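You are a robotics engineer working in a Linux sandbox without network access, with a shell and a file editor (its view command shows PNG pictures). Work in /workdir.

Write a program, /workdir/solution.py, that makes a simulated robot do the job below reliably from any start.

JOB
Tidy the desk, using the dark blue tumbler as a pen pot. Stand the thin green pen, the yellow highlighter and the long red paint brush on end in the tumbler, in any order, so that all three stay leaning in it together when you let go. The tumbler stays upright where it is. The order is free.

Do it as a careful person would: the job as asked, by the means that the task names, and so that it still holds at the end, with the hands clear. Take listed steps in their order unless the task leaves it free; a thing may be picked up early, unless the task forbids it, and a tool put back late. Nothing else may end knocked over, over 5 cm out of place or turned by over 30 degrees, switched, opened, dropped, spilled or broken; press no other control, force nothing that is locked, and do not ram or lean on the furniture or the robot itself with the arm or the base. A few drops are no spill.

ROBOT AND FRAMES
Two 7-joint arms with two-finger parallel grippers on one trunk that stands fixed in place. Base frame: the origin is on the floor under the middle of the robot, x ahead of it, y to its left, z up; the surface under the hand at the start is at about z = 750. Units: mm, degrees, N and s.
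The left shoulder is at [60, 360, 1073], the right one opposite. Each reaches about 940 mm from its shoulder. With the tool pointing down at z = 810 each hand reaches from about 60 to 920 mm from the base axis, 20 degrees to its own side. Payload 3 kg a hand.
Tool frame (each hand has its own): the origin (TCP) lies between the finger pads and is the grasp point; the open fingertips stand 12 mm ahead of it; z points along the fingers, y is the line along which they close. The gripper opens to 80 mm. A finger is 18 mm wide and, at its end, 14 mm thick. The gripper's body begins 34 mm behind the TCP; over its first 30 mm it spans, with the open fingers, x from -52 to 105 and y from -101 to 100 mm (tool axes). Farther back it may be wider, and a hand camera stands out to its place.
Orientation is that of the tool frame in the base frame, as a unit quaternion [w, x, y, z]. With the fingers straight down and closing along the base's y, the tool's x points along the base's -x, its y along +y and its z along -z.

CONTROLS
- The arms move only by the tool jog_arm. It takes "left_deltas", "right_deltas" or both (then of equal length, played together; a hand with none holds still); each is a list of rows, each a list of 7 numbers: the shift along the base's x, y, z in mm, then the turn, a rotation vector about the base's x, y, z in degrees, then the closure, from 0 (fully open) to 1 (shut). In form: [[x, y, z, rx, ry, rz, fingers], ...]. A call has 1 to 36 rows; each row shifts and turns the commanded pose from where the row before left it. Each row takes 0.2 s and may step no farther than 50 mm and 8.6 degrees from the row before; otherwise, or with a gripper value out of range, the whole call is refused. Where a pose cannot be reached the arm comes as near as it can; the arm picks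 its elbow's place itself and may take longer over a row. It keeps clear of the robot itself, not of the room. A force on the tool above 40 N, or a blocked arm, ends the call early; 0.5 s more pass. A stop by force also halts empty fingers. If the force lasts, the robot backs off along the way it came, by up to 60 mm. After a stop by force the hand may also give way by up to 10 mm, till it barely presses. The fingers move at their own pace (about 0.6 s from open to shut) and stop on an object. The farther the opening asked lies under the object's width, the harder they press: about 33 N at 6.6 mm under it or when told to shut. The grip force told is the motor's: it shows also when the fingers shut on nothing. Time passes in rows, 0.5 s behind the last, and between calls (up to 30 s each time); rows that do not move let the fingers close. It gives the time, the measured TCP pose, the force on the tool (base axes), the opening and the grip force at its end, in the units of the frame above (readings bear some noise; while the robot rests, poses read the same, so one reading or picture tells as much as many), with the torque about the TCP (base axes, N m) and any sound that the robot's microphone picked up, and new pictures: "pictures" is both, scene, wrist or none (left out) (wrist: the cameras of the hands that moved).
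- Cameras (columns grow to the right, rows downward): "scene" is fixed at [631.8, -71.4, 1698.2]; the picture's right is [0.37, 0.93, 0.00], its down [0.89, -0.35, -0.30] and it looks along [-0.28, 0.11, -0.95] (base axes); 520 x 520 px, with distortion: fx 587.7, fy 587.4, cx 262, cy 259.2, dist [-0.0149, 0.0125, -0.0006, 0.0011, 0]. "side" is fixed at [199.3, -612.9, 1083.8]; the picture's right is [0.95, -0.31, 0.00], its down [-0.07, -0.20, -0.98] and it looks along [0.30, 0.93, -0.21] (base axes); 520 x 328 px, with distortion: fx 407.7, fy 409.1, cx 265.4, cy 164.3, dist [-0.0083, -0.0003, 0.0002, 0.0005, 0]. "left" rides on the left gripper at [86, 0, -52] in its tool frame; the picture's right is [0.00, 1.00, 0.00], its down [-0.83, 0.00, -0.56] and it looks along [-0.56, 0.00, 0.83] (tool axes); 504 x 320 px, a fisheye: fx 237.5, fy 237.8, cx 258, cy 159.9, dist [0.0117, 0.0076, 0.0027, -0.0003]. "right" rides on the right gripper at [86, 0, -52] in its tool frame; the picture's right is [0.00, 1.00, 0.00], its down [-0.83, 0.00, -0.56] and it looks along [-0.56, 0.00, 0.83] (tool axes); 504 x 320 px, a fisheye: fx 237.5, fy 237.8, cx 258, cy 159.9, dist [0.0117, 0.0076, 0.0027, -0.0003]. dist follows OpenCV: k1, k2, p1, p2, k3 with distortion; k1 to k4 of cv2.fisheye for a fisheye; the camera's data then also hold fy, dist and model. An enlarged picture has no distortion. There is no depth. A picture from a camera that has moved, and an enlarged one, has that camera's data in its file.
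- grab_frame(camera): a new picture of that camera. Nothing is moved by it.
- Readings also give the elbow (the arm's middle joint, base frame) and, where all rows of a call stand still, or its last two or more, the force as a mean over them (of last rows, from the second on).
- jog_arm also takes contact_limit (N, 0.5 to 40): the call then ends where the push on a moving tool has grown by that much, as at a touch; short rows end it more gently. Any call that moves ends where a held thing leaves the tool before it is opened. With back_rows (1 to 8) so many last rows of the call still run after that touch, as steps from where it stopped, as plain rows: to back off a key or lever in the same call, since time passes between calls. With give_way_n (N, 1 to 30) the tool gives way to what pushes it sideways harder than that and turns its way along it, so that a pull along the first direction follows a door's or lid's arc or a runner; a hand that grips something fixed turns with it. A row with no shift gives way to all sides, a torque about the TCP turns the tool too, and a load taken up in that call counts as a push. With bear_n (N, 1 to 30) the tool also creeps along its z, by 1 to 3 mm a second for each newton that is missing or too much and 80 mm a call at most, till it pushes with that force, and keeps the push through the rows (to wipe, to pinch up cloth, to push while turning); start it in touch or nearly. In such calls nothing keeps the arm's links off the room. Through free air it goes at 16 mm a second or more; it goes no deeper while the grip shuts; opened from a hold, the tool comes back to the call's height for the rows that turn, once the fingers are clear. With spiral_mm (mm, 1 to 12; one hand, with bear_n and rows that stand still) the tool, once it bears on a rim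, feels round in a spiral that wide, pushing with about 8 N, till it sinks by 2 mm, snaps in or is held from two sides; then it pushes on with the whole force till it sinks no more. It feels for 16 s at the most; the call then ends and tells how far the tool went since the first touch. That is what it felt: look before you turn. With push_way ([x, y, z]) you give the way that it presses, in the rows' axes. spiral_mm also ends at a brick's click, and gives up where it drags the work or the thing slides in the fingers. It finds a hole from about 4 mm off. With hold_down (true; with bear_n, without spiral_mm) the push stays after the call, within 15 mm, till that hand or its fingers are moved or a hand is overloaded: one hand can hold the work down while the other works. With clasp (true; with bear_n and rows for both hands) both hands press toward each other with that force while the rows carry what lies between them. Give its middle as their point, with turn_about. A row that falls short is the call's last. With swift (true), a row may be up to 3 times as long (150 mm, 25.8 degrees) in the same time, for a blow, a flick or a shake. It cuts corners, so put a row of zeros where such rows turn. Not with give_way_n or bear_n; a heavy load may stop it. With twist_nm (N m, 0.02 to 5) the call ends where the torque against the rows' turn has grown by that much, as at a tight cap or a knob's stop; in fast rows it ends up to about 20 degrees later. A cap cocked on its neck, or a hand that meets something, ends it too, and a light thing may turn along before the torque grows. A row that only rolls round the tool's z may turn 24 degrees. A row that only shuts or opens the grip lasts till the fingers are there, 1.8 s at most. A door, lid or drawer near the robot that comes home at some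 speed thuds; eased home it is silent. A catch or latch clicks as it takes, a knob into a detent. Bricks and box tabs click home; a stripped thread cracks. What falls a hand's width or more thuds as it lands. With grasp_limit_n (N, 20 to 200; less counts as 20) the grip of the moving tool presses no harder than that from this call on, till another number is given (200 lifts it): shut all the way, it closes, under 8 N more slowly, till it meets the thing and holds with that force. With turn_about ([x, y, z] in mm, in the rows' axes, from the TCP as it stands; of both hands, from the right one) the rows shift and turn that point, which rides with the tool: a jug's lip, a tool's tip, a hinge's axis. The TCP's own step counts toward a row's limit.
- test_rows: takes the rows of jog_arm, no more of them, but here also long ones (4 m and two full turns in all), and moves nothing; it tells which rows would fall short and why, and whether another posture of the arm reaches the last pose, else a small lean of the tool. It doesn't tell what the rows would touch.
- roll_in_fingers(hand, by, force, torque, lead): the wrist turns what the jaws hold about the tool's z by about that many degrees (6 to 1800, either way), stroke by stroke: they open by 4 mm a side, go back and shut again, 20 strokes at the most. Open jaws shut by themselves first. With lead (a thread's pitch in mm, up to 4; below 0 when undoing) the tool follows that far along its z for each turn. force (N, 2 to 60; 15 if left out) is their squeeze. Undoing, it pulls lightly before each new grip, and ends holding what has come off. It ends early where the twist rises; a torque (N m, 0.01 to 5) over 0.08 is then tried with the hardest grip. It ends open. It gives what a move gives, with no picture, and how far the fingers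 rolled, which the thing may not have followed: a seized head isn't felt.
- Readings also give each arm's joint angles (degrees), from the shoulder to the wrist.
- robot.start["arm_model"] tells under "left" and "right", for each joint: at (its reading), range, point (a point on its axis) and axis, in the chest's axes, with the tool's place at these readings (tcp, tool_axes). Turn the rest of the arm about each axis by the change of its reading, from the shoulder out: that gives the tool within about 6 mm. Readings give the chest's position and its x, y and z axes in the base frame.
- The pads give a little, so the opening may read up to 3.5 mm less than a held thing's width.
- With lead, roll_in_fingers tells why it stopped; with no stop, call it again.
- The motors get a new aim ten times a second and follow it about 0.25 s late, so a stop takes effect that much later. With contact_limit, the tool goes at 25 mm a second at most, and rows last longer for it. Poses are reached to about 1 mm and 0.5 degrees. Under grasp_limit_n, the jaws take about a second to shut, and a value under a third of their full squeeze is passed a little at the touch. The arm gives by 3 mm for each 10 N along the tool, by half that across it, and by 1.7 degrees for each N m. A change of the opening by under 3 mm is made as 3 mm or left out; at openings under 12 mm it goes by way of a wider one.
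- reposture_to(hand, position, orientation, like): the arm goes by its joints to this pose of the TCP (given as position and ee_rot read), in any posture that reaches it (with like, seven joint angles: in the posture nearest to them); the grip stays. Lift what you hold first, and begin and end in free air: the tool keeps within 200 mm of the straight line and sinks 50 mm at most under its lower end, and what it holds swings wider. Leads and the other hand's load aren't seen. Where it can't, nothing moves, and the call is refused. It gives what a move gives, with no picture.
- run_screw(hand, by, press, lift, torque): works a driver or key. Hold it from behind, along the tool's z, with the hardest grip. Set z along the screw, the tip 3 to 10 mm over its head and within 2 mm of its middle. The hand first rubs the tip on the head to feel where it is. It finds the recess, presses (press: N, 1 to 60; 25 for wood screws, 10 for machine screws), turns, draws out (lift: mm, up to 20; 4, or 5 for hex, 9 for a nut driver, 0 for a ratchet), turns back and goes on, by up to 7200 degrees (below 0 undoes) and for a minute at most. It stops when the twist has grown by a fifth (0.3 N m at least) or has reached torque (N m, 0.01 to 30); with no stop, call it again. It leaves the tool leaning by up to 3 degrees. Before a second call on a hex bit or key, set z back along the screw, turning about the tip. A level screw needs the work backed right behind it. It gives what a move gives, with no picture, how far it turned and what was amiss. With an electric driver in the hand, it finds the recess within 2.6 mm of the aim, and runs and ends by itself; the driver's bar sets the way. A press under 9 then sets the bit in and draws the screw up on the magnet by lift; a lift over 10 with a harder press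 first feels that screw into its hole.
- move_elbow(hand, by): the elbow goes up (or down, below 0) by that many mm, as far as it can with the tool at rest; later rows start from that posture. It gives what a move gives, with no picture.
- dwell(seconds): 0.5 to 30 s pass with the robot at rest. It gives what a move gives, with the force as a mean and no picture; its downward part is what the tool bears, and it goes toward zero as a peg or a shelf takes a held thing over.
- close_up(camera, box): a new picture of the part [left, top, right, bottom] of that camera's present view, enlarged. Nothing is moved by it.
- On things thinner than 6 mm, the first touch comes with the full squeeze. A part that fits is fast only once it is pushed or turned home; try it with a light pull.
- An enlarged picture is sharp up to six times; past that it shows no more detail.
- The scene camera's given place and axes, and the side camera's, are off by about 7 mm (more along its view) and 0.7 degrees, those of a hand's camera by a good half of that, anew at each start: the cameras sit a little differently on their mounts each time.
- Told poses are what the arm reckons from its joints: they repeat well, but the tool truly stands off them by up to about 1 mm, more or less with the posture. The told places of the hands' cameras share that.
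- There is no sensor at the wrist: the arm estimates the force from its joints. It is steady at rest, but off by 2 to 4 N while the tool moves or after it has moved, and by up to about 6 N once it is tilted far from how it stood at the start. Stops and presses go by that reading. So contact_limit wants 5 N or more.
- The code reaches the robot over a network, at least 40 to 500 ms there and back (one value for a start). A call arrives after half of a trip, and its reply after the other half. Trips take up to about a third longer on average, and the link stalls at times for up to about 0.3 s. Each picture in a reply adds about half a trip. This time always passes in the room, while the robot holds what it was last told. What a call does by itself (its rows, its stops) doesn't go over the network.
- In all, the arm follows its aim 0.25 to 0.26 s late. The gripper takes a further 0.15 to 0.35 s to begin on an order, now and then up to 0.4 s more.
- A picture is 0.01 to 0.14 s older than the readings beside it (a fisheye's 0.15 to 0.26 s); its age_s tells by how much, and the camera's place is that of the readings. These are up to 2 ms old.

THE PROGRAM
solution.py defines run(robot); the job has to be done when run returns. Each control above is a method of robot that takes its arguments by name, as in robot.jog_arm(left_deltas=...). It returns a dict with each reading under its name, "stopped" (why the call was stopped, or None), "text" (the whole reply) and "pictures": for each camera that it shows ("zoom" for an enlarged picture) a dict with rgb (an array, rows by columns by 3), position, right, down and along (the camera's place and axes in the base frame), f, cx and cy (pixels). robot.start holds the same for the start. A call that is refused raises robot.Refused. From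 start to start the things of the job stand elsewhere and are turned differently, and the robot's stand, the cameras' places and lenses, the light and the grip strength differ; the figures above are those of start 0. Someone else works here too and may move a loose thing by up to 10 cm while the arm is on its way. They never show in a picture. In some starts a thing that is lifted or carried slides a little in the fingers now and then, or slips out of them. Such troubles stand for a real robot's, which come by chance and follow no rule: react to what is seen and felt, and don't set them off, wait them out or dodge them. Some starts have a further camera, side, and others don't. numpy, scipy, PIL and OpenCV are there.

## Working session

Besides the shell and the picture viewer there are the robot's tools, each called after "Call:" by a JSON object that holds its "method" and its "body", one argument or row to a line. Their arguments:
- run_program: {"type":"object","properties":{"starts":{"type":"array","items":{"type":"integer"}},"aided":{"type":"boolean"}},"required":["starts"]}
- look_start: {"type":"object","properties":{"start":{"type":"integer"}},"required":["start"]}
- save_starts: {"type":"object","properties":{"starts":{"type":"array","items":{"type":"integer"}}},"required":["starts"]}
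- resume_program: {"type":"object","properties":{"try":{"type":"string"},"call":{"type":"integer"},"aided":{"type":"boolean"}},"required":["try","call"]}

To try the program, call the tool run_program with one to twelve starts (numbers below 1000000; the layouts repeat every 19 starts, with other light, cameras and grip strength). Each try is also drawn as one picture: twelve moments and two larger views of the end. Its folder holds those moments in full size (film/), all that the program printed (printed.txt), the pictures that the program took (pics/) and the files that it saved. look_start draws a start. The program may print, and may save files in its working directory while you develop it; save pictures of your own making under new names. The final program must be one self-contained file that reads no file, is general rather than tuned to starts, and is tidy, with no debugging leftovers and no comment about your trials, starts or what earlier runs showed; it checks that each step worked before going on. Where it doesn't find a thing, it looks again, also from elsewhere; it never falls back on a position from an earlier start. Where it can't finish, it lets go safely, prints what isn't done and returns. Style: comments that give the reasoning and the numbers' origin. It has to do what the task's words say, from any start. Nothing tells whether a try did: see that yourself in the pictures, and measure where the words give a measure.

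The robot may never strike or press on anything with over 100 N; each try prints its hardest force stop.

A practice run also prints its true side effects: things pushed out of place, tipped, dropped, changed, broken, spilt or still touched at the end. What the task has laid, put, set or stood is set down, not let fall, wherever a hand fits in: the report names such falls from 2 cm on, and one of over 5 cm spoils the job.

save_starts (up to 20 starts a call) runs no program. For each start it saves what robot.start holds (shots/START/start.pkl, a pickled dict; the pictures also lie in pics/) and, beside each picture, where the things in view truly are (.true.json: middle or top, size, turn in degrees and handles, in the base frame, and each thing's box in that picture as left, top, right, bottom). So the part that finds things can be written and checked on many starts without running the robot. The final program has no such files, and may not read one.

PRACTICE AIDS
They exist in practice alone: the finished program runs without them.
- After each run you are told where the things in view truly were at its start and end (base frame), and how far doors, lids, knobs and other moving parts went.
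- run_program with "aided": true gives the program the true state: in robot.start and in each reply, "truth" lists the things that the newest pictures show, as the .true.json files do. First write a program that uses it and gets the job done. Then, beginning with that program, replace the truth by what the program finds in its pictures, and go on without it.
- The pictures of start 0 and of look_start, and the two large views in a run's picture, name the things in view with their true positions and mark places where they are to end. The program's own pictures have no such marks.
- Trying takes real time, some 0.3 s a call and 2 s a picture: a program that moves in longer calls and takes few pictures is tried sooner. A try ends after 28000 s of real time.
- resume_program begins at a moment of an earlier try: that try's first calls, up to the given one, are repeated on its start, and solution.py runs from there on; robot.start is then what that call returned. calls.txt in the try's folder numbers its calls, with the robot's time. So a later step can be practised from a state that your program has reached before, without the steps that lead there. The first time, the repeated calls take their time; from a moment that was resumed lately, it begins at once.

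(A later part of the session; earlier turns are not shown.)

```bash
cd /workdir; cat dev/p2b.py; cat dev/p3.py
```

```text
# ---------------------------------------------------------------- finding things
#
# Each thing is found by laying its known shape over the pictures at many places and scoring the contrast
# between the shape's inside and what lies just outside it.

FAINT = 0.2  # a contrast between a rod's against the light (0.4 and up) and that of wood grain (under 0.1)


def known_mean(values, axis):
    """The mean of the values that are not NaN; 0 where there are none."""
    return np.nansum(values, axis=axis) / np.maximum(np.isfinite(values).sum(axis=axis), 1)


def climb(score, start, step):
    """Search round `start` in ever finer steps: the best parameters and their score."""
    offsets = grid(*[(0, -1, 1, -2, 2)] * len(start)) * step
    for scale in (1, 1 / 2, 1 / 4, 1 / 8):
        trials = start + offsets * scale
        scores = score(trials)
        start = trials[scores.argmax()]
    return start, scores.max()


def band_contrast(view, tone, points, ways, radius):
    """At points on the axes of rods (rods by points by 3): by how much the rod's tone passes that on its two sides."""
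    across = unit(np.cross(ways[:, None], points - view.origin))
    near, far = 1.25 * radius + 1, 1.25 * radius + 4
    offsets = np.array([-far, -near, -0.7 * radius, 0, 0.7 * radius, near, far])
    values = view.tone(tone, points[:, :, None] + offsets[:, None] * across[:, :, None])
    sides = values[..., :2].mean(axis=-1), values[..., 5:].mean(axis=-1)
    return values[..., 2:5].mean(axis=-1) - (np.fmax(*sides) + known_mean(np.stack(sides), 0)) / 2


def apparent_end(view, kind, tails, ways, along):
    """Where on its axis a band's end shows: seen at a slant, the rod's thickness shifts or lengthens a band."""
    cosine = np.sum(unit(tails + along * ways - view.origin) * ways, axis=1)
    shift = 0.8 * kind.radius * cosine / np.sqrt(np.maximum(1 - cosine ** 2, 0.1))  # 0.8: the mean over its width
    return along + (-np.abs(shift) if along == 0 else np.abs(shift) if along == kind.length else shift)[:, None]


def rod_score(views, kind, tails, ways):
    """How well rods with these tails and directions fit the views: each clear sight adds about 0.8.

    A stretch that is in view and lacks its colour counts against a place, one that is hidden does not count. So a
    single end in view is enough to tell how far along its own line the rod lies."""
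    total = 0
    for view, band in itertools.product(views, kind.bands):
        begin, end, tone, weight = band
        count = max((end - begin) // 3, 3)
        first, last = (apparent_end(view, kind, tails, ways, along) for along in (begin, end))
        along = first + (last - first) * (np.arange(count) + 0.5) / count
        if band is kind.bands[0]:  # the paint has to stop at its ends
            along = np.hstack([along, first - np.arange(1.5, 15, 3), last + np.arange(1.5, 15, 3)])
        contrast = np.minimum(band_contrast(view, tone, tails[:, None] + along[..., None] * ways[:, None], ways, kind.radius), 1)
        gain = np.nansum(contrast[:, :count] - FAINT, axis=1) - np.fmax(contrast[:, count:], 0).sum(axis=1)
        total = total + weight * gain / count
    return total


def runs_on(views, kind, tail, way):
    """How strongly the paint goes on well past either of its ends: the mat's green hem is like the pen but for that."""
    begin, end, tone, _ = kind.bands[0]
    beyond = np.arange(12, 45, 3)
    points = tail + np.array([begin - beyond, end + beyond])[..., None] * way
    contrast = [np.fmax(band_contrast(view, tone, points, np.array([way, way]), kind.radius), 0) for view in views]
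    return np.median(contrast, axis=-1).sum(axis=0).max()


def lying_candidates(views, kind, count=4):
    """Middles and directions of the likeliest bars of the rod's paint on a map of the desk (2 mm a pixel)."""
    begin, end, tone, _ = kind.bands[0]
    half, beside = (end - begin) / 2, 2 * kind.radius + 5
    points = desk_points(DESK + kind.radius, 2.0)
    seen = known_mean(np.array([view.tone(tone, points) for view in views]), 0).astype(np.float32)
    x, y = np.mgrid[-110:111:2, -110:111:2]
    angles, responses = np.arange(0, 180, 7.5), []
    for way in level_way(angles):
        along, across = x * way[0] + y * way[1], y * way[0] - x * way[1]
        patches = [(np.abs(along - ahead) < length) & (np.abs(across - aside) < 4) for ahead, aside, length in (
            (0, 0, half), (0, -beside, half), (0, beside, half), (-half - 25, 0, 12), (half + 25, 0, 12))]
        bar, *around = (cv2.filter2D(seen, -1, np.float32(patch / patch.sum())) for patch in patches)
        responses.append(bar - np.max(around, axis=0))
    responses = np.array(responses)
    for _ in range(count):
        k, i, j = np.unravel_index(responses.argmax(), responses.shape)
        yield points[i, j], angles[k]
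        responses[:, max(i - 20, 0):i + 21, max(j - 20, 0):j + 21] = 0


def find_lying(views, kind, before=None):
    """The best fit of the rod lying on the desk, and its score.

    A close view may not show which end is which; then the fit wins that points as the rod did `before`."""
    paint_middle = sum(kind.bands[0][:2]) / 2
    fits = []
    for (centre, angle), flip in itertools.product(lying_candidates(views, kind), (0, 180)):
        def place(trials):
            ways = level_way(angle + flip + trials[:, 2])
            return centre + (trials[:, :1] - paint_middle) * ways + trials[:, 1:2] * np.cross(UP, ways), ways

        values, score = climb(lambda trials: rod_score(views, kind, *place(trials)), np.zeros(3), (8, 2, 2))
        (tail,), (way,) = place(values[None])
        fits.append((Rod(kind, tail, tail + kind.length * way, False), score - runs_on(views, kind, tail, way)))
    return max(fits, key=lambda fit: fit[1] + (0.015 * fit[0].way @ before.way if before else 0))


def find_held(views, pose, held):
    """The rod in the hand at `pose`, and its score. It is taken to sit as `held` unless the views speak against that.

    The pads keep it in the tool's x-z plane, in which it can slide along itself, creep across and pivot."""
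    kind = held.kind
    reach = -held.foot @ held.way
    pinch, tilt = held.foot + reach * held.way, np.arctan2(held.way[2], held.way[0])

    def place(trials):
        angle = tilt + np.radians(trials[:, 2])
        ways = np.c_[np.cos(angle), 0 * angle, np.sin(angle)]
        feet = pinch + (trials[:, :1] - reach) * ways + trials[:, 1:2] * np.cross((0, 1, 0), ways)
        return feet, feet + kind.length * ways

    def score(trials):
        feet, tops = (from_tool(pose, ends)[0] for ends in place(trials))
        tails, heads = (tops, feet) if held.head_down else (feet, tops)
        return rod_score(views, kind, tails, unit(heads - tails)) - np.abs(trials) @ (0.004, 0.01, 0.008)

    trials = grid(np.arange(-36, 37, 6), (-4, 0, 4), np.arange(-60, 61, 2.5))
    values, most = climb(score, trials[score(trials).argmax()], (3, 1.5, 1.2))
    (foot,), (top,) = place(values[None])
    return Rod(kind, foot, top, held.head_down), most


def tumbler_score(views, centres, offset):
    """The contrast in blue across the tumbler's outline, `offset` mm to either side, for each place of its axis."""
    flare = (RIM_RADIUS - BASE_RADIUS) / (RIM - DESK)
    share = np.linspace(0.06, 0.94, 8)
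    total = 0
    for view in views:
        toward = view.origin[:2] - centres
        # The sides show where the sight lines graze the cone; between them, the base's near arc and the rim's far one.
        graze = np.arccos(np.clip((BASE_RADIUS + flare * (view.origin[2] - DESK)) / np.linalg.norm(toward, axis=1), -1, 1))[:, None]
        angle = np.arctan2(toward[:, 1], toward[:, 0])[:, None] + np.hstack(
            [graze * (2 * share - 1), np.pi + (np.pi - graze) * (2 * share - 1), graze + 0 * share, -graze + 0 * share])
        height = np.r_[0 * share, 1 + 0 * share, share, share][:, None] * (RIM - DESK)
        outward = level_way(np.degrees(angle))
        points = at_height(centres, DESK)[:, None] + outward * (BASE_RADIUS - 1 + flare * height) + height * UP
        tangents = np.where(np.arange(32)[:, None] < 16, np.cross(UP, outward), UP + flare * outward)
        normals = unit(np.cross(tangents, points - view.origin))
        normals *= np.sign(np.sum(normals * (points - at_height(centres, (RIM + DESK) / 2)[:, None]), axis=-1, keepdims=True))
        contrast = 0
        for tone, weight in (("blue", 0.7), ("dark", 0.3)):
            contrast = contrast + weight * (view.tone(tone, points - offset * normals) - view.tone(tone, points + offset * normals))
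        total = total + np.nan_to_num(contrast).mean(axis=1)
    return total / len(views)


def find_tumbler(views, near=None):
    """The best place for the upright tumbler's axis, anywhere or within someone's 10 cm of `near`, and its score."""
    trials = desk_points(0, 7.0)[..., :2].reshape(-1, 2)
    if near is not None:
        trials = trials[np.linalg.norm(trials - near, axis=1) < 125]
    scores = tumbler_score(views, trials, 6)
    start, _ = climb(lambda centres: tumbler_score(views, centres, 3.5), trials[scores.argmax()], (3, 3))
    centre, _ = climb(lambda centres: tumbler_score(views, centres, 2), start, (1, 1))
    return centre, tumbler_score(views, centre[None], 4)[0]


def find_post(views):
    """The foot of the microphone boom's post, which tells where the desk stands, and its score.

    The post is dark, with a white sock knotted round it 28 mm over the desk. The tumbler may hide that, so the
    three edges of the black mat's end count as well."""
    hem = np.vstack([np.linspace(a, b, 10)[1:-1] for a, b in zip(MAT, MAT[1:])])
    inward = np.repeat([(1, 0), (0, 1), (-1, 0)], 8, axis=0)

    def score(centres, offset):
        axis = at_height(centres, DESK + 28)[:, None]
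        sock, post = axis + at_height(ring(45, 16), 0), axis + np.outer(np.arange(0, 200, 20), (0, 0.05, 1))
        on, off = (at_height(centres[:, None] + hem + side * offset * inward, DESK + 2) for side in (1, -1))
        return np.mean([np.nan_to_num(view.tone("dark", on) - view.tone("dark", off)).mean(axis=1)
                        + 0.3 * np.nan_to_num(view.tone("white", sock) - 0.4).mean(axis=1)
                        + 0.3 * np.nan_to_num(view.tone("dark", post) - 0.7).mean(axis=1) for view in views], axis=0)

    trials = desk_points(0, 8.0)[..., :2].reshape(-1, 2)
    return climb(lambda centres: score(centres, 4), trials[score(trials, 9).argmax()], (4, 4))


def find_standing(views, kind, tumbler, before=None):
    """The rod standing in the tumbler, and about how many mm of it the views show between them.

    Only its upper part shows, which tells little of where its foot is. That is drawn to where it was `before`,
    since a rod that is let go keeps its foot about in place and falls against the rim."""
    def place(trials):
        feet = at_height(tumbler + trials[:, :2], FLOOR)
        return feet, unit(at_height(tumbler + trials[:, 2:], RIM) - feet)

    def score(trials, head_down):
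        feet, ways = place(trials)
        total = 0
        for view, band in itertools.product(views, kind.bands):
            begin, end, tone, weight = band
            inside = np.arange(begin + 1, end, 2.5)
            along = np.r_[inside, begin - np.array([1, 3.5, 6]), end + np.array([1, 3.5, 6])]
            height = kind.length - along if head_down else along
            own, height = (np.arange(len(along)) < len(inside))[height > 50], height[height > 50]
            if not own.any():
                continue
            points = feet[:, None] + height[:, None] * ways[:, None]
            sight = view.origin - points
            at_rim = points[..., :2] + sight[..., :2] * ((RIM - points[..., 2]) / sight[..., 2])[..., None]
            shows = (points[..., 2] > RIM) | (np.linalg.norm(at_rim - tumbler, axis=-1) < RIM_RADIUS - 4)
            contrast = band_contrast(view, tone, points, ways, kind.radius)
            gain = np.where(own, contrast - 0.15, -np.maximum(contrast, 0) * (band is kind.bands[0]))
            total = total + 2.5 * min(2 * weight, 1) * np.nansum(gain * shows, axis=1)
        outside = (shortfall(BASE_RADIUS - WALL / 2 - kind.radius, np.linalg.norm(trials[:, :2], axis=1))
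                   + shortfall(RIM_RADIUS - kind.radius, np.linalg.norm(trials[:, 2:], axis=1)))
        off_rim = shortfall(np.linalg.norm(trials[:, 2:], axis=1), RIM_RADIUS - WALL - kind.radius)
        drawn = np.linalg.norm(feet - before.foot, axis=1) if before else 0
        return total - 3 * outside - 0.4 * off_rim - 0.7 * drawn

    bottoms = np.vstack([before.foot[:2] - tumbler if before else ring(0, 1), ring(17, 8)])
    mouths = np.vstack([ring(radius, int(1.5 * radius) + 1) for radius in range(0, 33, 4)])
    trials = np.array([(*bottom, *mouth) for bottom in bottoms for mouth in mouths])
    fits = []
    for head_down in (before.head_down,) if before else (False, True):
        values, most = climb(lambda t: score(t, head_down), trials[score(trials, head_down).argmax()], (4, 4, 1.5, 1.5))
        (foot,), (way,) = place(values[None])
        fits.append((Rod(kind, foot, foot + kind.length * way, head_down), most))
    return max(fits, key=lambda fit: fit[1])


def find_clutter(views):
    """Capsules over the wallet, 14 high: whatever is red and much too broad for the brush."""
    points = desk_points(DESK + 7, 2.0)
    red = np.any([view.tone("red", points) > 0.35 for view in views], axis=0).astype(np.uint8)
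    red = cv2.morphologyEx(red, cv2.MORPH_OPEN, cv2.getStructuringElement(cv2.MORPH_ELLIPSE, (21, 21)))
    capsules = []
    for outline in cv2.findContours(red, cv2.RETR_EXTERNAL, cv2.CHAIN_APPROX_SIMPLE)[0]:
        a, b, c, d = at_height(2 * cv2.boxPoints(cv2.minAreaRect(outline))[:, ::-1] + points[0, 0, :2], DESK + 7)
        capsules += [(a + share * (d - a), b + share * (c - b), 8) for share in np.linspace(0, 1, 8)]
    return capsules


# ---------------------------------------------------------------- planning

YAW_MIDDLE = {"left": -42, "right": 72}  # the yaw at which the last joint is mid-range, over the desk
# With the rod upright the hand leans back. At these yaws it leans to its own side, where the wrist is well bent.
YAW_UPRIGHT = {"left": -72, "right": 72}
TILT, BACK_TILT = 40, -24  # of the hand at the pinch; past these its body or its camera would brush things on the desk
HUB_X = 430.0          # over the desk, between its near edge and the boom
HOVER = 110.0          # over the pinch: the fingertips are level with the rim and the camera sees the whole rod
ENTRY = 40.0           # of the foot over the rim when the hold is measured: clear of the pen's top, 27 over it
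DIP = 8.0              # of the foot under the rim when the entry is checked: too little to tip the tumbler over
PICK_PLAY, RELEASE_PLAY = 16.0, 7.0  # how much wider than the rod the jaws stand

# A pinch is `reach` from the foot, with the hand leaning toward the top by `tilt` and turned off square by `skew`.
Pinch = namedtuple("Pinch", "head_down reach tilt skew cost")
< truncated lines 259-296 >
...d.foot) @ rod.way * way
    return rod._replace(foot=foot, top=foot + rod.kind.length * way)


def grasp_at(rod, pinch, near_yaw):
    """The grasp of a lying rod with the fingertips on the desk."""
    rod, (tilt, skew) = rod.with_foot(pinch.head_down), np.radians([pinch.tilt, pinch.skew])
    depth = 12 * np.cos(tilt) + 9 * abs(np.sin(tilt))  # the pads' lowest corner is 12 ahead of the TCP and 9 to the side
    yaw = wound_near(bearing(rod.way) + pinch.skew, near_yaw)
    pose = np.r_[(rod.foot + pinch.reach * rod.way)[:2], DESK + depth, yaw, 0, pinch.tilt]
    opening = (2 * rod.kind.radius + 22 * abs(np.sin(skew))) / np.cos(skew) + PICK_PLAY  # 22: a leaning pad's length
    return Grasp(pinch, pose, squared(rod, pose).in_tool(pose), opening, pinch.cost)


def retreat(pose):
    """The way out after letting go: the fingers draw back along themselves, where there is room for them, then rise."""
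    back = shifted(pose, -70 * tool_axes(pose)[:, 2])
    return [back, shifted(back, 60 * UP)]


class Planner:
    """Finds grasps, insertions and routes for one arm while the other stands still and watches."""

    def __init__(self, arm, other, world, clearance=10):
        self.arm, self.other, self.world, self.clearance = arm, other, world, clearance

    # ------------------------------------------------------------ routes

    def through(self, waypoints):
        """The route through the waypoints, if the arm can follow it with its links clear of everything.

        Where it already stands a little too near to something, it may draw away."""
        arm, poses = self.arm, np.vstack([self.arm.pose, steps([self.arm.pose, *waypoints])])
        track = arm.follow(poses)
        if track is None:
            return None
        links, hand = np.array([arm.link_balls(joints) for joints in track]), placed(poses, arm.hand(FULL_OPENING))
        other = self.other.capsules()
        for spare in (self.world.gap(links) - self.clearance, lowest(links) - DESK - 25,
                      capsule_gap(links, other), capsule_gap(hand, other + [arm.column()])):
            if spare.min() < min(0, spare[0] - 1):
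                return None
        return Route(waypoints, Planner(arm.after(waypoints, track[-1]), self.other, self.world, self.clearance))

    def detours(self, goal):
        """Via poses to try, the plainest first. With the hand upright a change of yaw takes only the last joint."""
        start = self.arm.pose
        yield []
        for pose in (start, goal):  # under the boom the wrist has to stay low
            yield [np.r_[min(pose[0], HUB_X), pose[1:]]]
        for height in max(start[2], goal[2]) + np.array([0, 50, 110]):
            first, last = (np.r_[pose[:2], height, pose[3:]] for pose in (start, goal))
            yield [first, last]
            yield [np.r_[first[:3], goal[3], 0, 0], last]
            yield [first, np.r_[last[:3], start[3], 0, 0]]
            yield [np.r_[first[:4], 0, 0], np.r_[(first[:3] + last[:3]) / 2, goal[3], 0, 0], last]
            for aside in (-50, 50):  # round the dead point of a straight wrist
                yield [np.r_[min(start[0], HUB_X), first[1:3], start[3] + aside, start[4:]]]
            for y in (-60, 60, 180):
                yield [first, np.r_[HUB_X, y, height, (start[3] + goal[3]) / 2, 0, 0], last]

    def routes(self, goal, held=None, first=()):
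        """The routes through free air to `goal`; the lists of via poses in `first` are tried first."""
        balls, kind = self.arm.hand(self.arm.opening), held and held.kind
        if held:
            balls = np.vstack([self.arm.hand(2 * kind.radius), held.balls()])
        ends = placed([self.arm.pose, goal], balls)
        margin = min(25, self.world.gap(ends, kind).min() - 4)
        level = min(DESK + 60, lowest(ends).min() - 4)
        for vias in itertools.chain(first, self.detours(goal)):
            swept = placed(steps([self.arm.pose, *vias, goal], mm=10, degrees=3), balls)
            if lowest(swept).min() > level and self.world.gap(swept, kind).min() > margin:
                route = self.through([*vias, goal])
                if route:
                    yield route

    def route(self, goal, held=None, then=()):
        """The plainest route to `goal`, if the arm can go on from there through the waypoints in `then`, and home."""
        route = next(self.routes(goal, held), None)
        beyond = route and route.end.through([goal, *then])
        if beyond and any(beyond.end.routes(HOME[self.arm.side], first=([], [*route.waypoints[::-1], self.arm.pose]))):
            return route if beyond.end.arm.gets_here() else None
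        return None

    def route_home(self, trail):
        """A short cut can leave the shoulder wound up; then the arm goes back along its `trail`, raised if need be.

        The links' and the boom's models are each 10 mm and more too thick, which is drawn on if nothing else works."""
        back = trail[::-1]
        raised = [np.r_[pose[:2], max(pose[2], OVERHEAD), pose[3:]] for pose in [self.arm.pose, *back]]
        for clearance in (self.clearance, 0, -10):
            planner, found = Planner(self.arm, self.other, self.world, clearance), []
            for route in planner.routes(HOME[self.arm.side], first=([], back, raised)):
                if route.end.arm.gets_here():
                    found.append(route)
                    if not route.end.arm.wound_up():
                        break
            if found:
                return min(found, key=lambda route: route.end.arm.wound_up())
        return None

    # ------------------------------------------------------------ on the desk

    def descent_gap(self, pose, kind, opening):
        """How close the open hand comes to anything but this kind of rod on its way down to `pose`."""
        descent = steps([shifted(pose, HOVER * UP), pose], mm=10)
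        return self.world.gap(placed(descent, self.arm.hand(opening)), kind).min()

    def grasps(self, rod, pinches):
        """The grasps of a lying rod that leave the hand clear, with either winding of the wrist."""
        middle = YAW_MIDDLE[self.arm.side]
        for pinch in pinches:
            grasp = grasp_at(rod, pinch, middle)
            gap = self.descent_gap(grasp.pose, rod.kind, grasp.opening)
            if pinch.skew:  # the jaws will swing the rod round
                swing = [grasp.pose - (0, 0, 0, share * pinch.skew, 0, 0) for share in (0, 0.5)]
                gap = min(gap, 3 + self.world.gap(placed(swing, grasp.held.balls()), rod.kind).min())
            for winding in (0, -360, 360):
                pose = grasp.pose + (0, 0, 0, winding, 0, 0)
                if gap > 3 and abs(pose[3] - middle) < 200:
                    yield grasp._replace(pose=pose, cost=grasp.cost + 2 * shortfall(gap, 12))

    def approach(self, pose, held=None):
        """A route to the hover pose over `pose`, from which the arm can go on down."""
        return self.route(shifted(pose, HOVER * UP), held, then=[pose])

    def is_handy(self, rod):
        """Whether this arm can pinch a rod lying so, with room to spare, and take it to the tumbler."""
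        for grasp in self.grasps(rod, [pinch for pinch in standing_pinches(rod.kind) if pinch.cost <= 5]):
            route = grasp.cost <= 5 and self.approach(grasp.pose)
            if route and route.end.delivery(grasp.held):
                return True
        return False

    def free_spots(self, held):
        """Where on the bare wood the held rod could lie, nearest first: the rod there and the hand's pose."""
        kind, post, spots = held.kind, self.world.post, []
        pitch = np.clip(held.level_pitch, BACK_TILT, TILT)
        balls = np.vstack([self.arm.hand(FULL_OPENING), held.balls()])
        for x, y, turn in grid(np.arange(-310, -139, 34), np.arange(90, 411, 40), np.arange(-180, 180, 30)):
            rod = Rod.lying_at(kind, post + (x, y), turn, held.head_down)
            inside = min(cv2.pointPolygonTest(np.float32(DESK_END), end[:2] - post, True) for end in (rod.foot, rod.top))
            room = self.world.gap(rod.balls(), kind)
            if inside > 25 and room > 20:
                pose = np.array([0, 0, 0, wound_near(turn, YAW_MIDDLE[self.arm.side]), 0, pitch])
                pose[:3] = rod.middle - tool_axes(pose) @ held.middle
                pose[2] += shortfall(lowest(placed(pose, balls))[0], DESK)
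                effort = np.linalg.norm(pose[:2] - self.arm.pose[:2]) + abs(pose[3] - self.arm.pose[3])
                cramped = shortfall(inside, 70) + shortfall(room, 45) + shortfall(np.hypot(x, y), 300) / 2
                spots.append((effort + 4 * cramped, rod, pose))
        return [spot[1:] for spot in sorted(spots, key=lambda spot: spot[0])]

    def put_down(self, held):
        """A route to the hover pose over a clear spot of the desk from which an arm can take the rod to the tumbler.

        The rod may roll a little, so that arm has to have clearance to spare; and where it lay before will not do."""
        kind = held.kind
        homes = [self.arm.at_home(), self.other.at_home()]
        usual = grasp_at(Rod.lying_at(kind, (0, 0), 0, False), standing_pinches(kind)[0], 0).held
        spots = [(rod, pose) for rod, pose in self.free_spots(held)
                 if all(rod.apart(former) > 40 for former in self.world.lay_at[kind])]
        for clearance in (self.clearance + 15, self.clearance):
            takers = [Planner(*arms, self.world, clearance) for arms in (homes, homes[::-1])]
            takers = [taker for taker in takers if taker.delivery(usual)]
            for rod, pose in spots if takers else ():
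                if self.descent_gap(pose, kind, 2 * kind.radius + PICK_PLAY) > 12:
                    route = any(taker.is_handy(rod) for taker in takers) and self.approach(pose, held)
                    if route:
                        return route
        return None

    # ------------------------------------------------------------ into the tumbler

    def mouth(self, kind):
        """The place in the tumbler's mouth that is farthest from the rim and from the tops of the rods in it."""
        spots = self.world.tumbler + np.vstack([ring(radius, 2 * radius + 1) for radius in range(0, 22, 3)])
        probes = np.stack([at_height(spots, RIM + height) for height in (-DIP, 0, 10, 20, 30)], axis=1)
        return spots[self.world.gap(balls_at(probes, kind.radius), kind, hollow=True).argmax()]

    def lines(self, kind):
        """The best lines for a rod from the tumbler's floor up: their feet, directions and costs."""
        spots = self.world.tumbler + np.vstack([ring(0, 1), ring(7, 6), ring(13, 12), ring(18, 12), ring(22, 12)])
        feet = at_height(np.repeat(spots, len(spots), axis=0), FLOOR)
        ways = unit(at_height(np.tile(spots, (len(spots), 1)), RIM) - feet)
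        lean = np.degrees(np.arccos(ways[:, 2]))
        axes = feet[:, None] + np.arange(kind.radius, 190, 8)[:, None] * ways[:, None]
        room = self.world.gap(balls_at(axes, kind.radius), kind, hollow=True)
        # At a lean of 10 degrees none of the three can balance on its end, so it comes to rest against the rim.
        cost = 3 * shortfall(room, 7) + 2 * shortfall(lean, 10) + 2 * shortfall(16, lean)
        best = np.argsort(cost)[:100]
        return feet[best], ways[best], cost[best]

    def insertions(self, held):
        """For each yaw, the best way down into the tumbler that leaves the hand clear."""
        kind, world = held.kind, self.world
        feet, ways, line_cost = self.lines(kind)
        mouth, hand = self.mouth(kind), self.arm.hand(2 * kind.radius + RELEASE_PLAY)
        for aside in range(-72, 73, 12):
            yaw = YAW_UPRIGHT[self.arm.side] + aside
            local = Rotation.from_euler("z", -yaw, degrees=True).apply(ways)
            roll, lean = np.degrees([np.arctan2(-local[:, 1], local[:, 2]), np.arcsin(local[:, 0])])
            poses = np.c_[feet, np.full(len(feet), yaw), roll, held.level_pitch - 90 + lean]
            poses[:, :3] -= tool_axes(poses) @ held.foot
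            gap = lowest(placed(poses, hand)) - DESK - 8
            for rise in (0, 10, 22, 45, 80):
                gap = np.minimum(gap, world.gap(placed(shifted(poses, rise * ways), hand), kind, hollow=True))
            cost = line_cost + 4 * shortfall(gap, 8) + 0.3 * np.abs(roll) + 0.003 * aside ** 2
            i = np.where(gap > 2, cost, np.inf).argmin()
            if gap[i] > 2:
                entry, dipped = (shifted(poses[i], at_height(mouth, RIM + height) - feet[i]) for height in (ENTRY, -DIP))
                on_line = shifted(poses[i], ways[i] * (RIM - 25 - FLOOR))
                yield Insertion(entry, dipped, on_line, poses[i], ways[i], cost[i])

    def delivery(self, held):
        """The best insertion that the arm can see through, and the waypoints to its entry; None if there is none."""
        hand = self.arm.hand(2 * held.kind.radius + RELEASE_PLAY)
        for insertion in sorted(self.insertions(held), key=lambda i: i.cost + 0.1 * abs(i.entry[3] - self.arm.pose[3])):
            way_out = retreat(insertion.pose)
            if self.world.gap(placed(way_out, hand), held.kind).min() > 5:
                route = self.route(insertion.entry, held, then=[*insertion[1:4], *way_out])
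                if route:
                    return insertion, route.waypoints
        return None


def ranked_grasps(planners, rod, pinches):
    options = [(grasp, planner) for planner in planners for grasp in planner.grasps(rod, pinches)]
    return sorted(options, key=lambda option: option[0].cost)


def pick_for_tumbler(planners, rod):
    """The cheapest pick, over both arms, from which the rod can go straight into the tumbler; None if there is none."""
    best, least = None, np.inf
    for grasp, planner in ranked_grasps(planners, rod, standing_pinches(rod.kind)):
        if best and grasp.cost > best.grasp.cost + 8:
            break
        route = planner.approach(grasp.pose)
        delivery = route and route.end.delivery(grasp.held)
        if delivery:
            insertion, waypoints = delivery
            carry = np.abs(np.diff([route.waypoints[-1], *waypoints], axis=0)).sum(axis=0)
            cost = grasp.cost + insertion.cost + 0.02 * carry[:3].sum() + 0.05 * carry[3]
            if cost < least:
                best, least = Pick(planner, grasp, route.waypoints), cost
    return best


def pick_for_shifting(planners, rod):
    """The cheapest pick from which the rod can be laid down in a handier place; None if there is none."""
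    options = ranked_grasps(planners, rod, shifting_pinches(rod.kind))
    reached = ((grasp, planner, planner.approach(grasp.pose)) for grasp, planner in options)
    for grasp, planner, route in itertools.islice((option for option in reached if option[2]), 8):
        if route.end.put_down(grasp.held):
            return Pick(planner, grasp, route.waypoints)
    return None
```

```bash
cd /workdir; cat dev/p4.py; cat dev/rec.py; cat dev/d1.py
```

```text
# ---------------------------------------------------------------- the job

# Poses from which a hand's camera sees the desk from other sides than at home. They stay short of the boom.
LOOKOUTS = {"left": ((400, 210, OVERHEAD, 0, 0, 5), (430, 120, OVERHEAD, -150, 0, 25), (420, 160, OVERHEAD, -90, 0, -15)),
            "right": ((400, -110, OVERHEAD, 0, 0, 5), (430, -20, OVERHEAD, 150, 0, 25), (420, -60, OVERHEAD, 90, 0, -15))}
CAMERA_AT, CAMERA_SLANT = np.array([[86.0, 0, -52]]), 34.0  # in the tool frame; its view's angle to the fingers

# The least scores that count as a sighting: about half of what a clear view gives.
SURE_LYING, SURE_HELD, SURE_STANDING, SURE_TUMBLER, SURE_POST = 0.3, 0.2, 10.0, 0.3, 0.3
EMPTY = 4.0    # jaws that shut to less than this hold nothing: the pen reads 7.5 at the least
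ERRANDS = 25   # three do it if nothing slips or is moved


class Job:
    def __init__(self, robot):
        self.robot, self.world = robot, World()
        left, right = self.arms = Arm(robot, "left"), Arm(robot, "right")
        self.planners = Planner(left, right, self.world), Planner(right, left, self.world)
        self.mounts = {"left": np.zeros(6), "right": np.zeros(6)}
        self.held = None        # the Rod in the working hand, in its tool frame
        self.trail = []         # the working arm's waypoints through free air since it left home
        self.put_back = None    # the pose at which the held rod was pinched, and the trail's length then
        self.errands = Counter()  # for each kind of rod
        self.misses = Counter()   # for each kind of rod: the errands in a row on which it was not even lifted

    # ------------------------------------------------------------ looking

    def look(self, arm, half_angle=None):
        """A picture from a hand's camera; with `half_angle` (radians), only its middle, enlarged."""
        rest = self.robot.dwell(seconds=0.5)  # a picture is up to 0.26 s old, so the arms first have to stand still
        for each in self.arms:
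            each.read(rest)
        if half_angle:
            lens = self.robot.start["pictures"][arm.side]
            half = min(half_angle * lens["f"], 140)
            box = [round(lens[centre] + side * half) for side in (-1, 1) for centre in ("cx", "cy")]
            picture = self.robot.close_up(camera=arm.side, box=box)["pictures"]["zoom"]
        else:
            picture = self.robot.grab_frame(camera=arm.side)["pictures"][arm.side]
        view = View(arm.side, picture, self.mounts[arm.side])
        for each in self.arms:
            view.hide(placed(each.pose, each.hand(each.opening))[0])
        return view

    def watch(self, arm):
        """Turn a hand at its home toward the tumbler and take a close picture of it and the space over it."""
        target = at_height(self.world.tumbler, RIM + 25)
        pose = np.r_[HOME[arm.side][:3], bearing(target - HOME[arm.side][:3]), 0, 0]
        for _ in range(3):
            sight = target - from_tool(pose, CAMERA_AT)[0, 0]
            pose[5] = CAMERA_SLANT - np.degrees(np.arccos(-unit(sight)[2]))
        if np.abs(pose - arm.pose).max() > 2:
            arm.move(pose)
        return self.look(arm, np.arctan(150 / np.linalg.norm(sight)))

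    def lookout_views(self, planner):
        """Pictures from one arm's lookouts; it ends at home."""
        arm, views = planner.arm, []
        for pose in np.array(LOOKOUTS[arm.side], float):
            route = planner.route(pose)
            if route:
                self.travel(arm, route.waypoints)
                views.append(self.look(arm))
        self.go_home(planner)
        return views

    def prepare(self):
        """Bring both hands home, calibrate their cameras and find the boom."""
        for arm in self.arms:
            # A hand may start right beside the boom, so it first draws straight back.
            arm.move(np.r_[min(arm.pose[0], HOME[arm.side][0]), arm.pose[1:]], HOME[arm.side])
            arm.raise_elbow()
            arm.home_joints = arm.joints
        views = [self.look(arm) for arm in self.arms]
        for planner in self.planners:
            views += self.lookout_views(planner)
        self.mounts = calibrate(views)
        for view in views:
            view.correct(self.mounts[view.camera])
        self.world.post, score = find_post(views)
        if score < SURE_POST:
            raise Trouble("the microphone boom was not found, so there is no telling where the arms are safe")
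        self.world.fixtures = fixtures_round(self.world.post)

    def sweeps(self, first):
        """Sets of pictures for a search: the `first`, then, as far as they are asked for, each arm's lookouts."""
        yield first
        for planner in self.planners:
            yield self.lookout_views(planner) or first

    def take_stock(self):
        """With both hands at home, find the tumbler and every rod afresh."""
        world = self.world
        home_views = [self.look(arm) for arm in self.arms]
        for views in self.sweeps(home_views):
            centre, score = find_tumbler(views)
            if score > SURE_TUMBLER:
                break
        else:
            world.standing = {}
            raise GivenUp("the tumbler was not found standing upright")
        expected = {kind: rod.moved(at_height(centre - world.tumbler, 0)) for kind, rod in world.standing.items()}
        world.tumbler, world.clutter = centre, find_clutter(home_views)
        close = [self.watch(arm) for arm in self.arms]
        world.tumbler, _ = find_tumbler(close, centre)

        lying, standing = {}, {}
        for sweep, views in enumerate(self.sweeps(home_views)):
            close += views if sweep else []
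            views = [view.of_desk(world) for view in views]
            for kind in (k for k in KINDS if k not in lying and k not in standing):
                on_desk, score = find_lying(views, kind, world.lying.get(kind))
                # A rod that was not stood in the tumbler can have fallen into it; that is the last place to look.
                if score < 2 * SURE_LYING and (kind in expected or (sweep == 2 and score < SURE_LYING)):
                    in_tumbler, shown = find_standing(close, kind, world.tumbler, expected.get(kind))
                    if shown > SURE_STANDING:
                        standing[kind] = in_tumbler
                if kind not in standing and score > SURE_LYING:
                    lying[kind] = on_desk
            if len(lying) + len(standing) == len(KINDS):
                break
        world.lying, world.standing = lying, standing

    def find_contents(self, views, shift=(0, 0)):
        """Find the rods in the tumbler anew, after it has been moved by `shift` or they have been stirred."""
        world = self.world
        for kind, rod in world.standing.items():
            world.standing[kind], _ = find_standing(views, kind, world.tumbler, rod.moved(at_height(shift, 0)))

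    def both_views(self, planner):
        return [self.watch(planner.other), self.look(planner.arm)]

    def tumbler_stays(self, views):
        """Whether a view shows the tumbler where it was. If it shows elsewhere, that is its place from now on."""
        centre, score = max((find_tumbler([view], self.world.tumbler) for view in views), key=lambda fit: fit[1])
        if score < SURE_TUMBLER:
            return False
        shift = centre - self.world.tumbler
        if np.linalg.norm(shift) < 7:
            return True
        self.world.tumbler = centre
        self.find_contents(views, shift)
        return False

    def as_planned(self, planner):
        """Whether the pictures show the tumbler and the rod in the hand as they were planned for."""
        arm, before = planner.arm, self.held
        views = self.both_views(planner)
        if arm.opening < EMPTY:
            raise Trouble(f"the {before.kind.name} slipped out of the fingers")
        held, score = find_held(views, arm.pose, before)
        if score < SURE_HELD:
            raise Trouble(f"the {before.kind.name} can't be seen in the hand")
        if np.linalg.norm(held.foot - before.foot) > 4:
            self.held = held
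        return self.tumbler_stays(views) and self.held is before

    # ------------------------------------------------------------ moving

    def travel(self, arm, waypoints):
        for waypoint in waypoints:
            arm.move(waypoint)
            self.trail.append(waypoint)

    def go_home(self, planner):
        arm = planner.arm
        for _ in range(3):
            route = planner.route_home(self.trail)
            try:
                if route is None:  # from a little nearer to its base the arm has more ways
                    arm.move(shifted(arm.pose, (-40, 0, 20)))
                    continue
                arm.move(*route.waypoints)
            except Trouble as trouble:
                print(f"On the way home: {trouble}")
                continue
            self.trail = []
            if arm.wound_up():
                arm.raise_elbow()
            return
        raise GivenUp(f"no free way home for the {arm.side} hand")

    def pick(self, planner, grasp):
        """From the hover pose: go down on the rod, looking at each stage since it may be moved, pinch it and lift it."""
        arm, kind, world = planner.arm, grasp.held.kind, self.world

        def sighted(leeway):
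            rod, score = find_lying([self.look(arm)], kind, world.lying[kind])
            if score < SURE_LYING or rod.apart(world.lying[kind]) > leeway:
                raise Trouble(f"the {kind.name} is not where it was seen")
            world.lying[kind] = rod
            return grasp_at(rod, grasp.pinch, arm.pose[3])

        try:
            grasp = sighted(25)
            if planner.descent_gap(grasp.pose, kind, grasp.opening) < 1:
                raise Trouble(f"no room for the hand at the {kind.name}")
            arm.move(shifted(grasp.pose, HOVER * UP))
            if arm.feel(shifted(grasp.pose, 24 * UP), 5):  # the fingertips stop short of the thickest rod's top
                raise Trouble(f"the hand met something over the {kind.name}")
            grasp = sighted(12)
            arm.move(shifted(grasp.pose, 24 * UP))
            arm.set_down(grasp.pose, UP)
            if arm.pose[2] > grasp.pose[2] + 5.5:  # the mat is 3 thick
                raise Trouble(f"the fingers landed on something beside the {kind.name}")
            grasp = sighted(5)
            arm.set_jaws(0)
            if not EMPTY < arm.opening < 2 * kind.radius + 5 + 0.3 * abs(grasp.pinch.skew):
                arm.set_jaws(grasp.opening)
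                raise Trouble(f"the jaws did not shut on the {kind.name}")
            self.held = squared(world.lying.pop(kind).with_foot(grasp.held.head_down), arm.pose).in_tool(arm.pose)
            self.put_back, self.misses[kind] = (arm.pose.copy(), len(self.trail)), 0
        finally:
            arm.move(np.r_[arm.pose[:2], grasp.pose[2] + HOVER, arm.pose[3:]])

    def lower(self, planner, insertion):
        """From the entry pose, take the rod down till its foot stands on the floor; if that fails, draw it out again.

        A foot that lands on the rim tips the tumbler with less force than the arm can feel, and the rod may pivot
        in the fingers on its way. So the hold is measured once more when the foot is just inside the mouth."""
        arm, way_out = planner.arm, [insertion.entry]
        try:
            if not arm.feel(insertion.dipped, 5):
                if not self.as_planned(planner):
                    return False
                way_out.insert(0, insertion.dipped)
                if not arm.feel(insertion.on_line, 5):
                    way_out.insert(0, insertion.on_line)
                    arm.set_down(insertion.pose, insertion.way)
            foot = self.held.in_room(arm.pose).foot
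            if foot[2] < FLOOR + 12:
                way_out = []
                return True
            self.world.clutter.append((foot, foot, 2))  # it has met one of the other rods here
        finally:
            if way_out:
                arm.move(*way_out)
        self.find_contents(self.both_views(planner))
        return False

    def stand_in_tumbler(self, planner):
        arm, kind = planner.arm, self.held.kind
        self.tumbler_stays(self.both_views(planner))
        for _ in range(7):
            delivery = planner.delivery(self.held)
            if delivery is None:
                raise Trouble(f"no way into the tumbler with the {kind.name} held as it is")
            insertion, waypoints = delivery
            self.travel(arm, waypoints)
            if self.as_planned(planner) and self.lower(planner, insertion):
                arm.set_jaws(2 * kind.radius + RELEASE_PLAY)
                self.world.standing[kind], self.held = self.held.in_room(arm.pose), None
                return arm.move(*retreat(arm.pose))
        raise Trouble(f"the {kind.name} could not be brought down to the tumbler's floor")

    def lay_down(self, planner):
        """Lay the held rod on a clear spot of the desk, from where it can be pinched anew, or else back where it was."""
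        arm, kind = planner.arm, self.held.kind
        pinched_at, trail_then = self.put_back
        route = planner.put_down(self.held)
        waypoints = route.waypoints if route else self.trail[trail_then:][::-1] + [shifted(pinched_at, HOVER * UP)]
        self.travel(arm, waypoints)
        arm.set_down(shifted(waypoints[-1], -HOVER * UP), UP)
        arm.set_jaws(2 * kind.radius + PICK_PLAY)
        self.held = None
        arm.move(waypoints[-1])

    def empty_hand(self, planner):
        """After a trouble: rise clear of the desk and lay down what is still held."""
        arm = planner.arm
        for _ in range(3):
            try:
                arm.move(shifted(arm.pose, shortfall(arm.pose[2], DESK + HOVER) * UP))
                if self.held and arm.opening > EMPTY:
                    self.lay_down(planner)
                self.held = None
                return
            except Trouble as trouble:
                print(f"On emptying the hand: {trouble}")
        raise GivenUp(f"the {arm.side} hand could not be emptied")

    def let_go(self):
        """The last resort: lower what is still held till it touches, open the fingers and lift them away."""
        for arm in self.arms:
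            if arm.closure == 1 and arm.opening > EMPTY:
                start = arm.pose
                with contextlib.suppress(Trouble):
                    arm.feel(np.r_[start[:2], DESK, start[3:]], 3)
                with contextlib.suppress(Trouble):
                    arm.set_jaws(arm.opening + PICK_PLAY)
                    arm.move(start)

    def choose(self):
        """The next pick, and whether it goes to the tumbler or only to a handier spot of the desk.

        A rod that was missed twice running is shifted, which takes the more forgiving pinch. One that has cost seven
        errands has to wait, for another one may be lying under it or in its way."""
        for kind in sorted(self.world.lying, key=lambda kind: (self.errands[kind] // 7, KINDS.index(kind))):
            rod, choosers = self.world.lying[kind], [pick_for_tumbler, pick_for_shifting]
            for chooser in choosers[::-1] if self.misses[kind] % 4 >= 2 else choosers:
                if chooser is pick_for_shifting:
                    self.world.lay_at[kind].append(rod)
                pick = chooser(self.planners, rod)
                if pick:
                    return pick, chooser is pick_for_tumbler
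        raise GivenUp("what is left on the desk is out of reach or hemmed in")

    def errand(self):
        """Fetch one rod. Whatever goes wrong, the hand ends empty and at home."""
        (planner, grasp, waypoints), to_tumbler = self.choose()
        arm, kind = planner.arm, grasp.held.kind
        self.errands[kind] += 1
        self.misses[kind] += 1
        try:
            arm.set_jaws(grasp.opening)
            self.travel(arm, waypoints)
            self.pick(planner, grasp)
            if to_tumbler:
                self.stand_in_tumbler(planner)
            else:
                self.lay_down(planner)
        except Trouble as trouble:
            print(f"Fetching the {kind.name}: {trouble}")
            self.empty_hand(planner)
        self.go_home(planner)
        arm.set_jaws(FULL_OPENING)

    def tidy(self):
        self.prepare()
        self.take_stock()
        while self.world.lying and self.errands.total() < ERRANDS:
            self.errand()
            self.take_stock()


def run(robot):
    job = Job(robot)
    try:
        job.tidy()
    except (Trouble, GivenUp, robot.Refused) as reason:
        print(f"Stopped: {reason}")
        job.let_go()
    missing = [kind.name for kind in KINDS if kind not in job.world.standing]
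    print(f"Not done; not seen standing in the tumbler: {', '.join(missing)}" if missing else "Done: all three stand in the tumbler.")


# ======== development only: record all replies and the finders' calls
import pickle as _pk, time as _tm
_LOG=[]; _FINDS=[]
class _Rec:
    def __init__(s,r): s._r=r; s.start=r.start; s.Refused=r.Refused; _LOG.append(('start',{},r.start)); s.t=0
    def __getattr__(s,n):
        f=getattr(s._r,n)
        def g(**k):
            rep=f(**k); _LOG.append((n,k,rep)); s.t=rep.get('time_s',s.t)
            for p in rep.get('pictures',{}).values(): p['call']=len(_LOG)-1
            if rep.get('stopped') and 'as much as was asked' not in rep['stopped'] and 'left the tool' not in rep['stopped']: print(f'   [{len(_LOG)-1} t={s.t}] {n}:',rep['stopped'])
            for l in rep['text'].split('\n'):
                if 'sound' in l or 'heard' in l: print(f'   [{len(_LOG)-1} t={s.t}]',l)
            return rep
        return g
def _plain(a):
    if isinstance(a,View): return ('view',a.picture['call'],np.packbits(a.hidden))
    if isinstance(a,Rod): return ('rod',a.kind.name,a.foot,a.top,a.head_down)
    if isinstance(a,Kind): return ('kind',a.name)
    if type(a) in(list,tuple): return [_plain(b) for b in a]
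    return a
def _wrap(n):
    f=globals()[n]
    def g(*a):
        r=f(*a); _FINDS.append((n,len(_LOG)-1,_plain(a),_plain(r))); return r
    globals()[n]=g
for _n in('find_lying','find_held','find_standing','find_tumbler','find_post','calibrate','find_clutter'): _wrap(_n)
_run=run
_print=print
def print(*a): _print(f'[{len(_LOG)-1}]',*[str(x).replace('the commanded pose is now the measured one','') for x in a])
def run(robot):
    r=_Rec(robot); t=_tm.process_time()
    try: _run(r)
    finally:
        _print('cpu',round(_tm.process_time()-t,1))
        for n,k,rep in _LOG:
            for p in rep.get('pictures',{}).values(): p['rgb']=cv2.imencode('.png',p['rgb'])[1] if p['rgb'].ndim==3 else p['rgb']
        _pk.dump(_LOG,open('log.pkl','wb')); _pk.dump(_FINDS,open('finds.pkl','wb'))
_pfs=pick_for_shifting
def pick_for_shifting(planners,rod):
    print('shifting',rod.kind.name,np.round(rod.middle[:2]),round(bearing(rod.way))); return _pfs(planners,rod)
# python3 dev/d1.py RUN a:b -> calls and finds
exec(open('/workdir/dev/state.py').read())
np.set_printoptions(precision=1,suppress=True,linewidth=200)
R=Run(sys.argv[1]); a,b=map(int,sys.argv[2].split(':'))
for i,(n,k,rep) in enumerate(R.log):
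    if a<=i<b:
        if n=='jog_arm':
            s='left' if 'left_deltas' in k else 'right'
            w,x,y,z=rep[s+'_ee_rot']; e=(Rotation.from_quat([x,y,z,w])*Rotation.from_matrix(HAND_DOWN)).as_euler('ZXY',degrees=True)
            print(i,s,len(k[s+'_deltas']),'feel' if 'contact_limit' in k else '',np.r_[rep[s+'_position'],e],'F',np.array(rep[s+'_force']),'op',rep[s+'_opening'],'q',np.round(rep[s+'_joint angles']).astype(int),(rep['stopped'] or '')[:50])
        for fn,fi,fa,fr in R.F:
            if fi==i:
                if fn in('find_lying','find_standing','find_held'): r=R.arg(fr[0]); print('   ',i,fn,r.kind.name,r.foot,r.top,'%.2f'%fr[1])
                elif fn in('find_tumbler','find_post'): print('   ',i,fn,[v[1] for v in fa[0]],fr[0],'%.2f'%fr[1])
```

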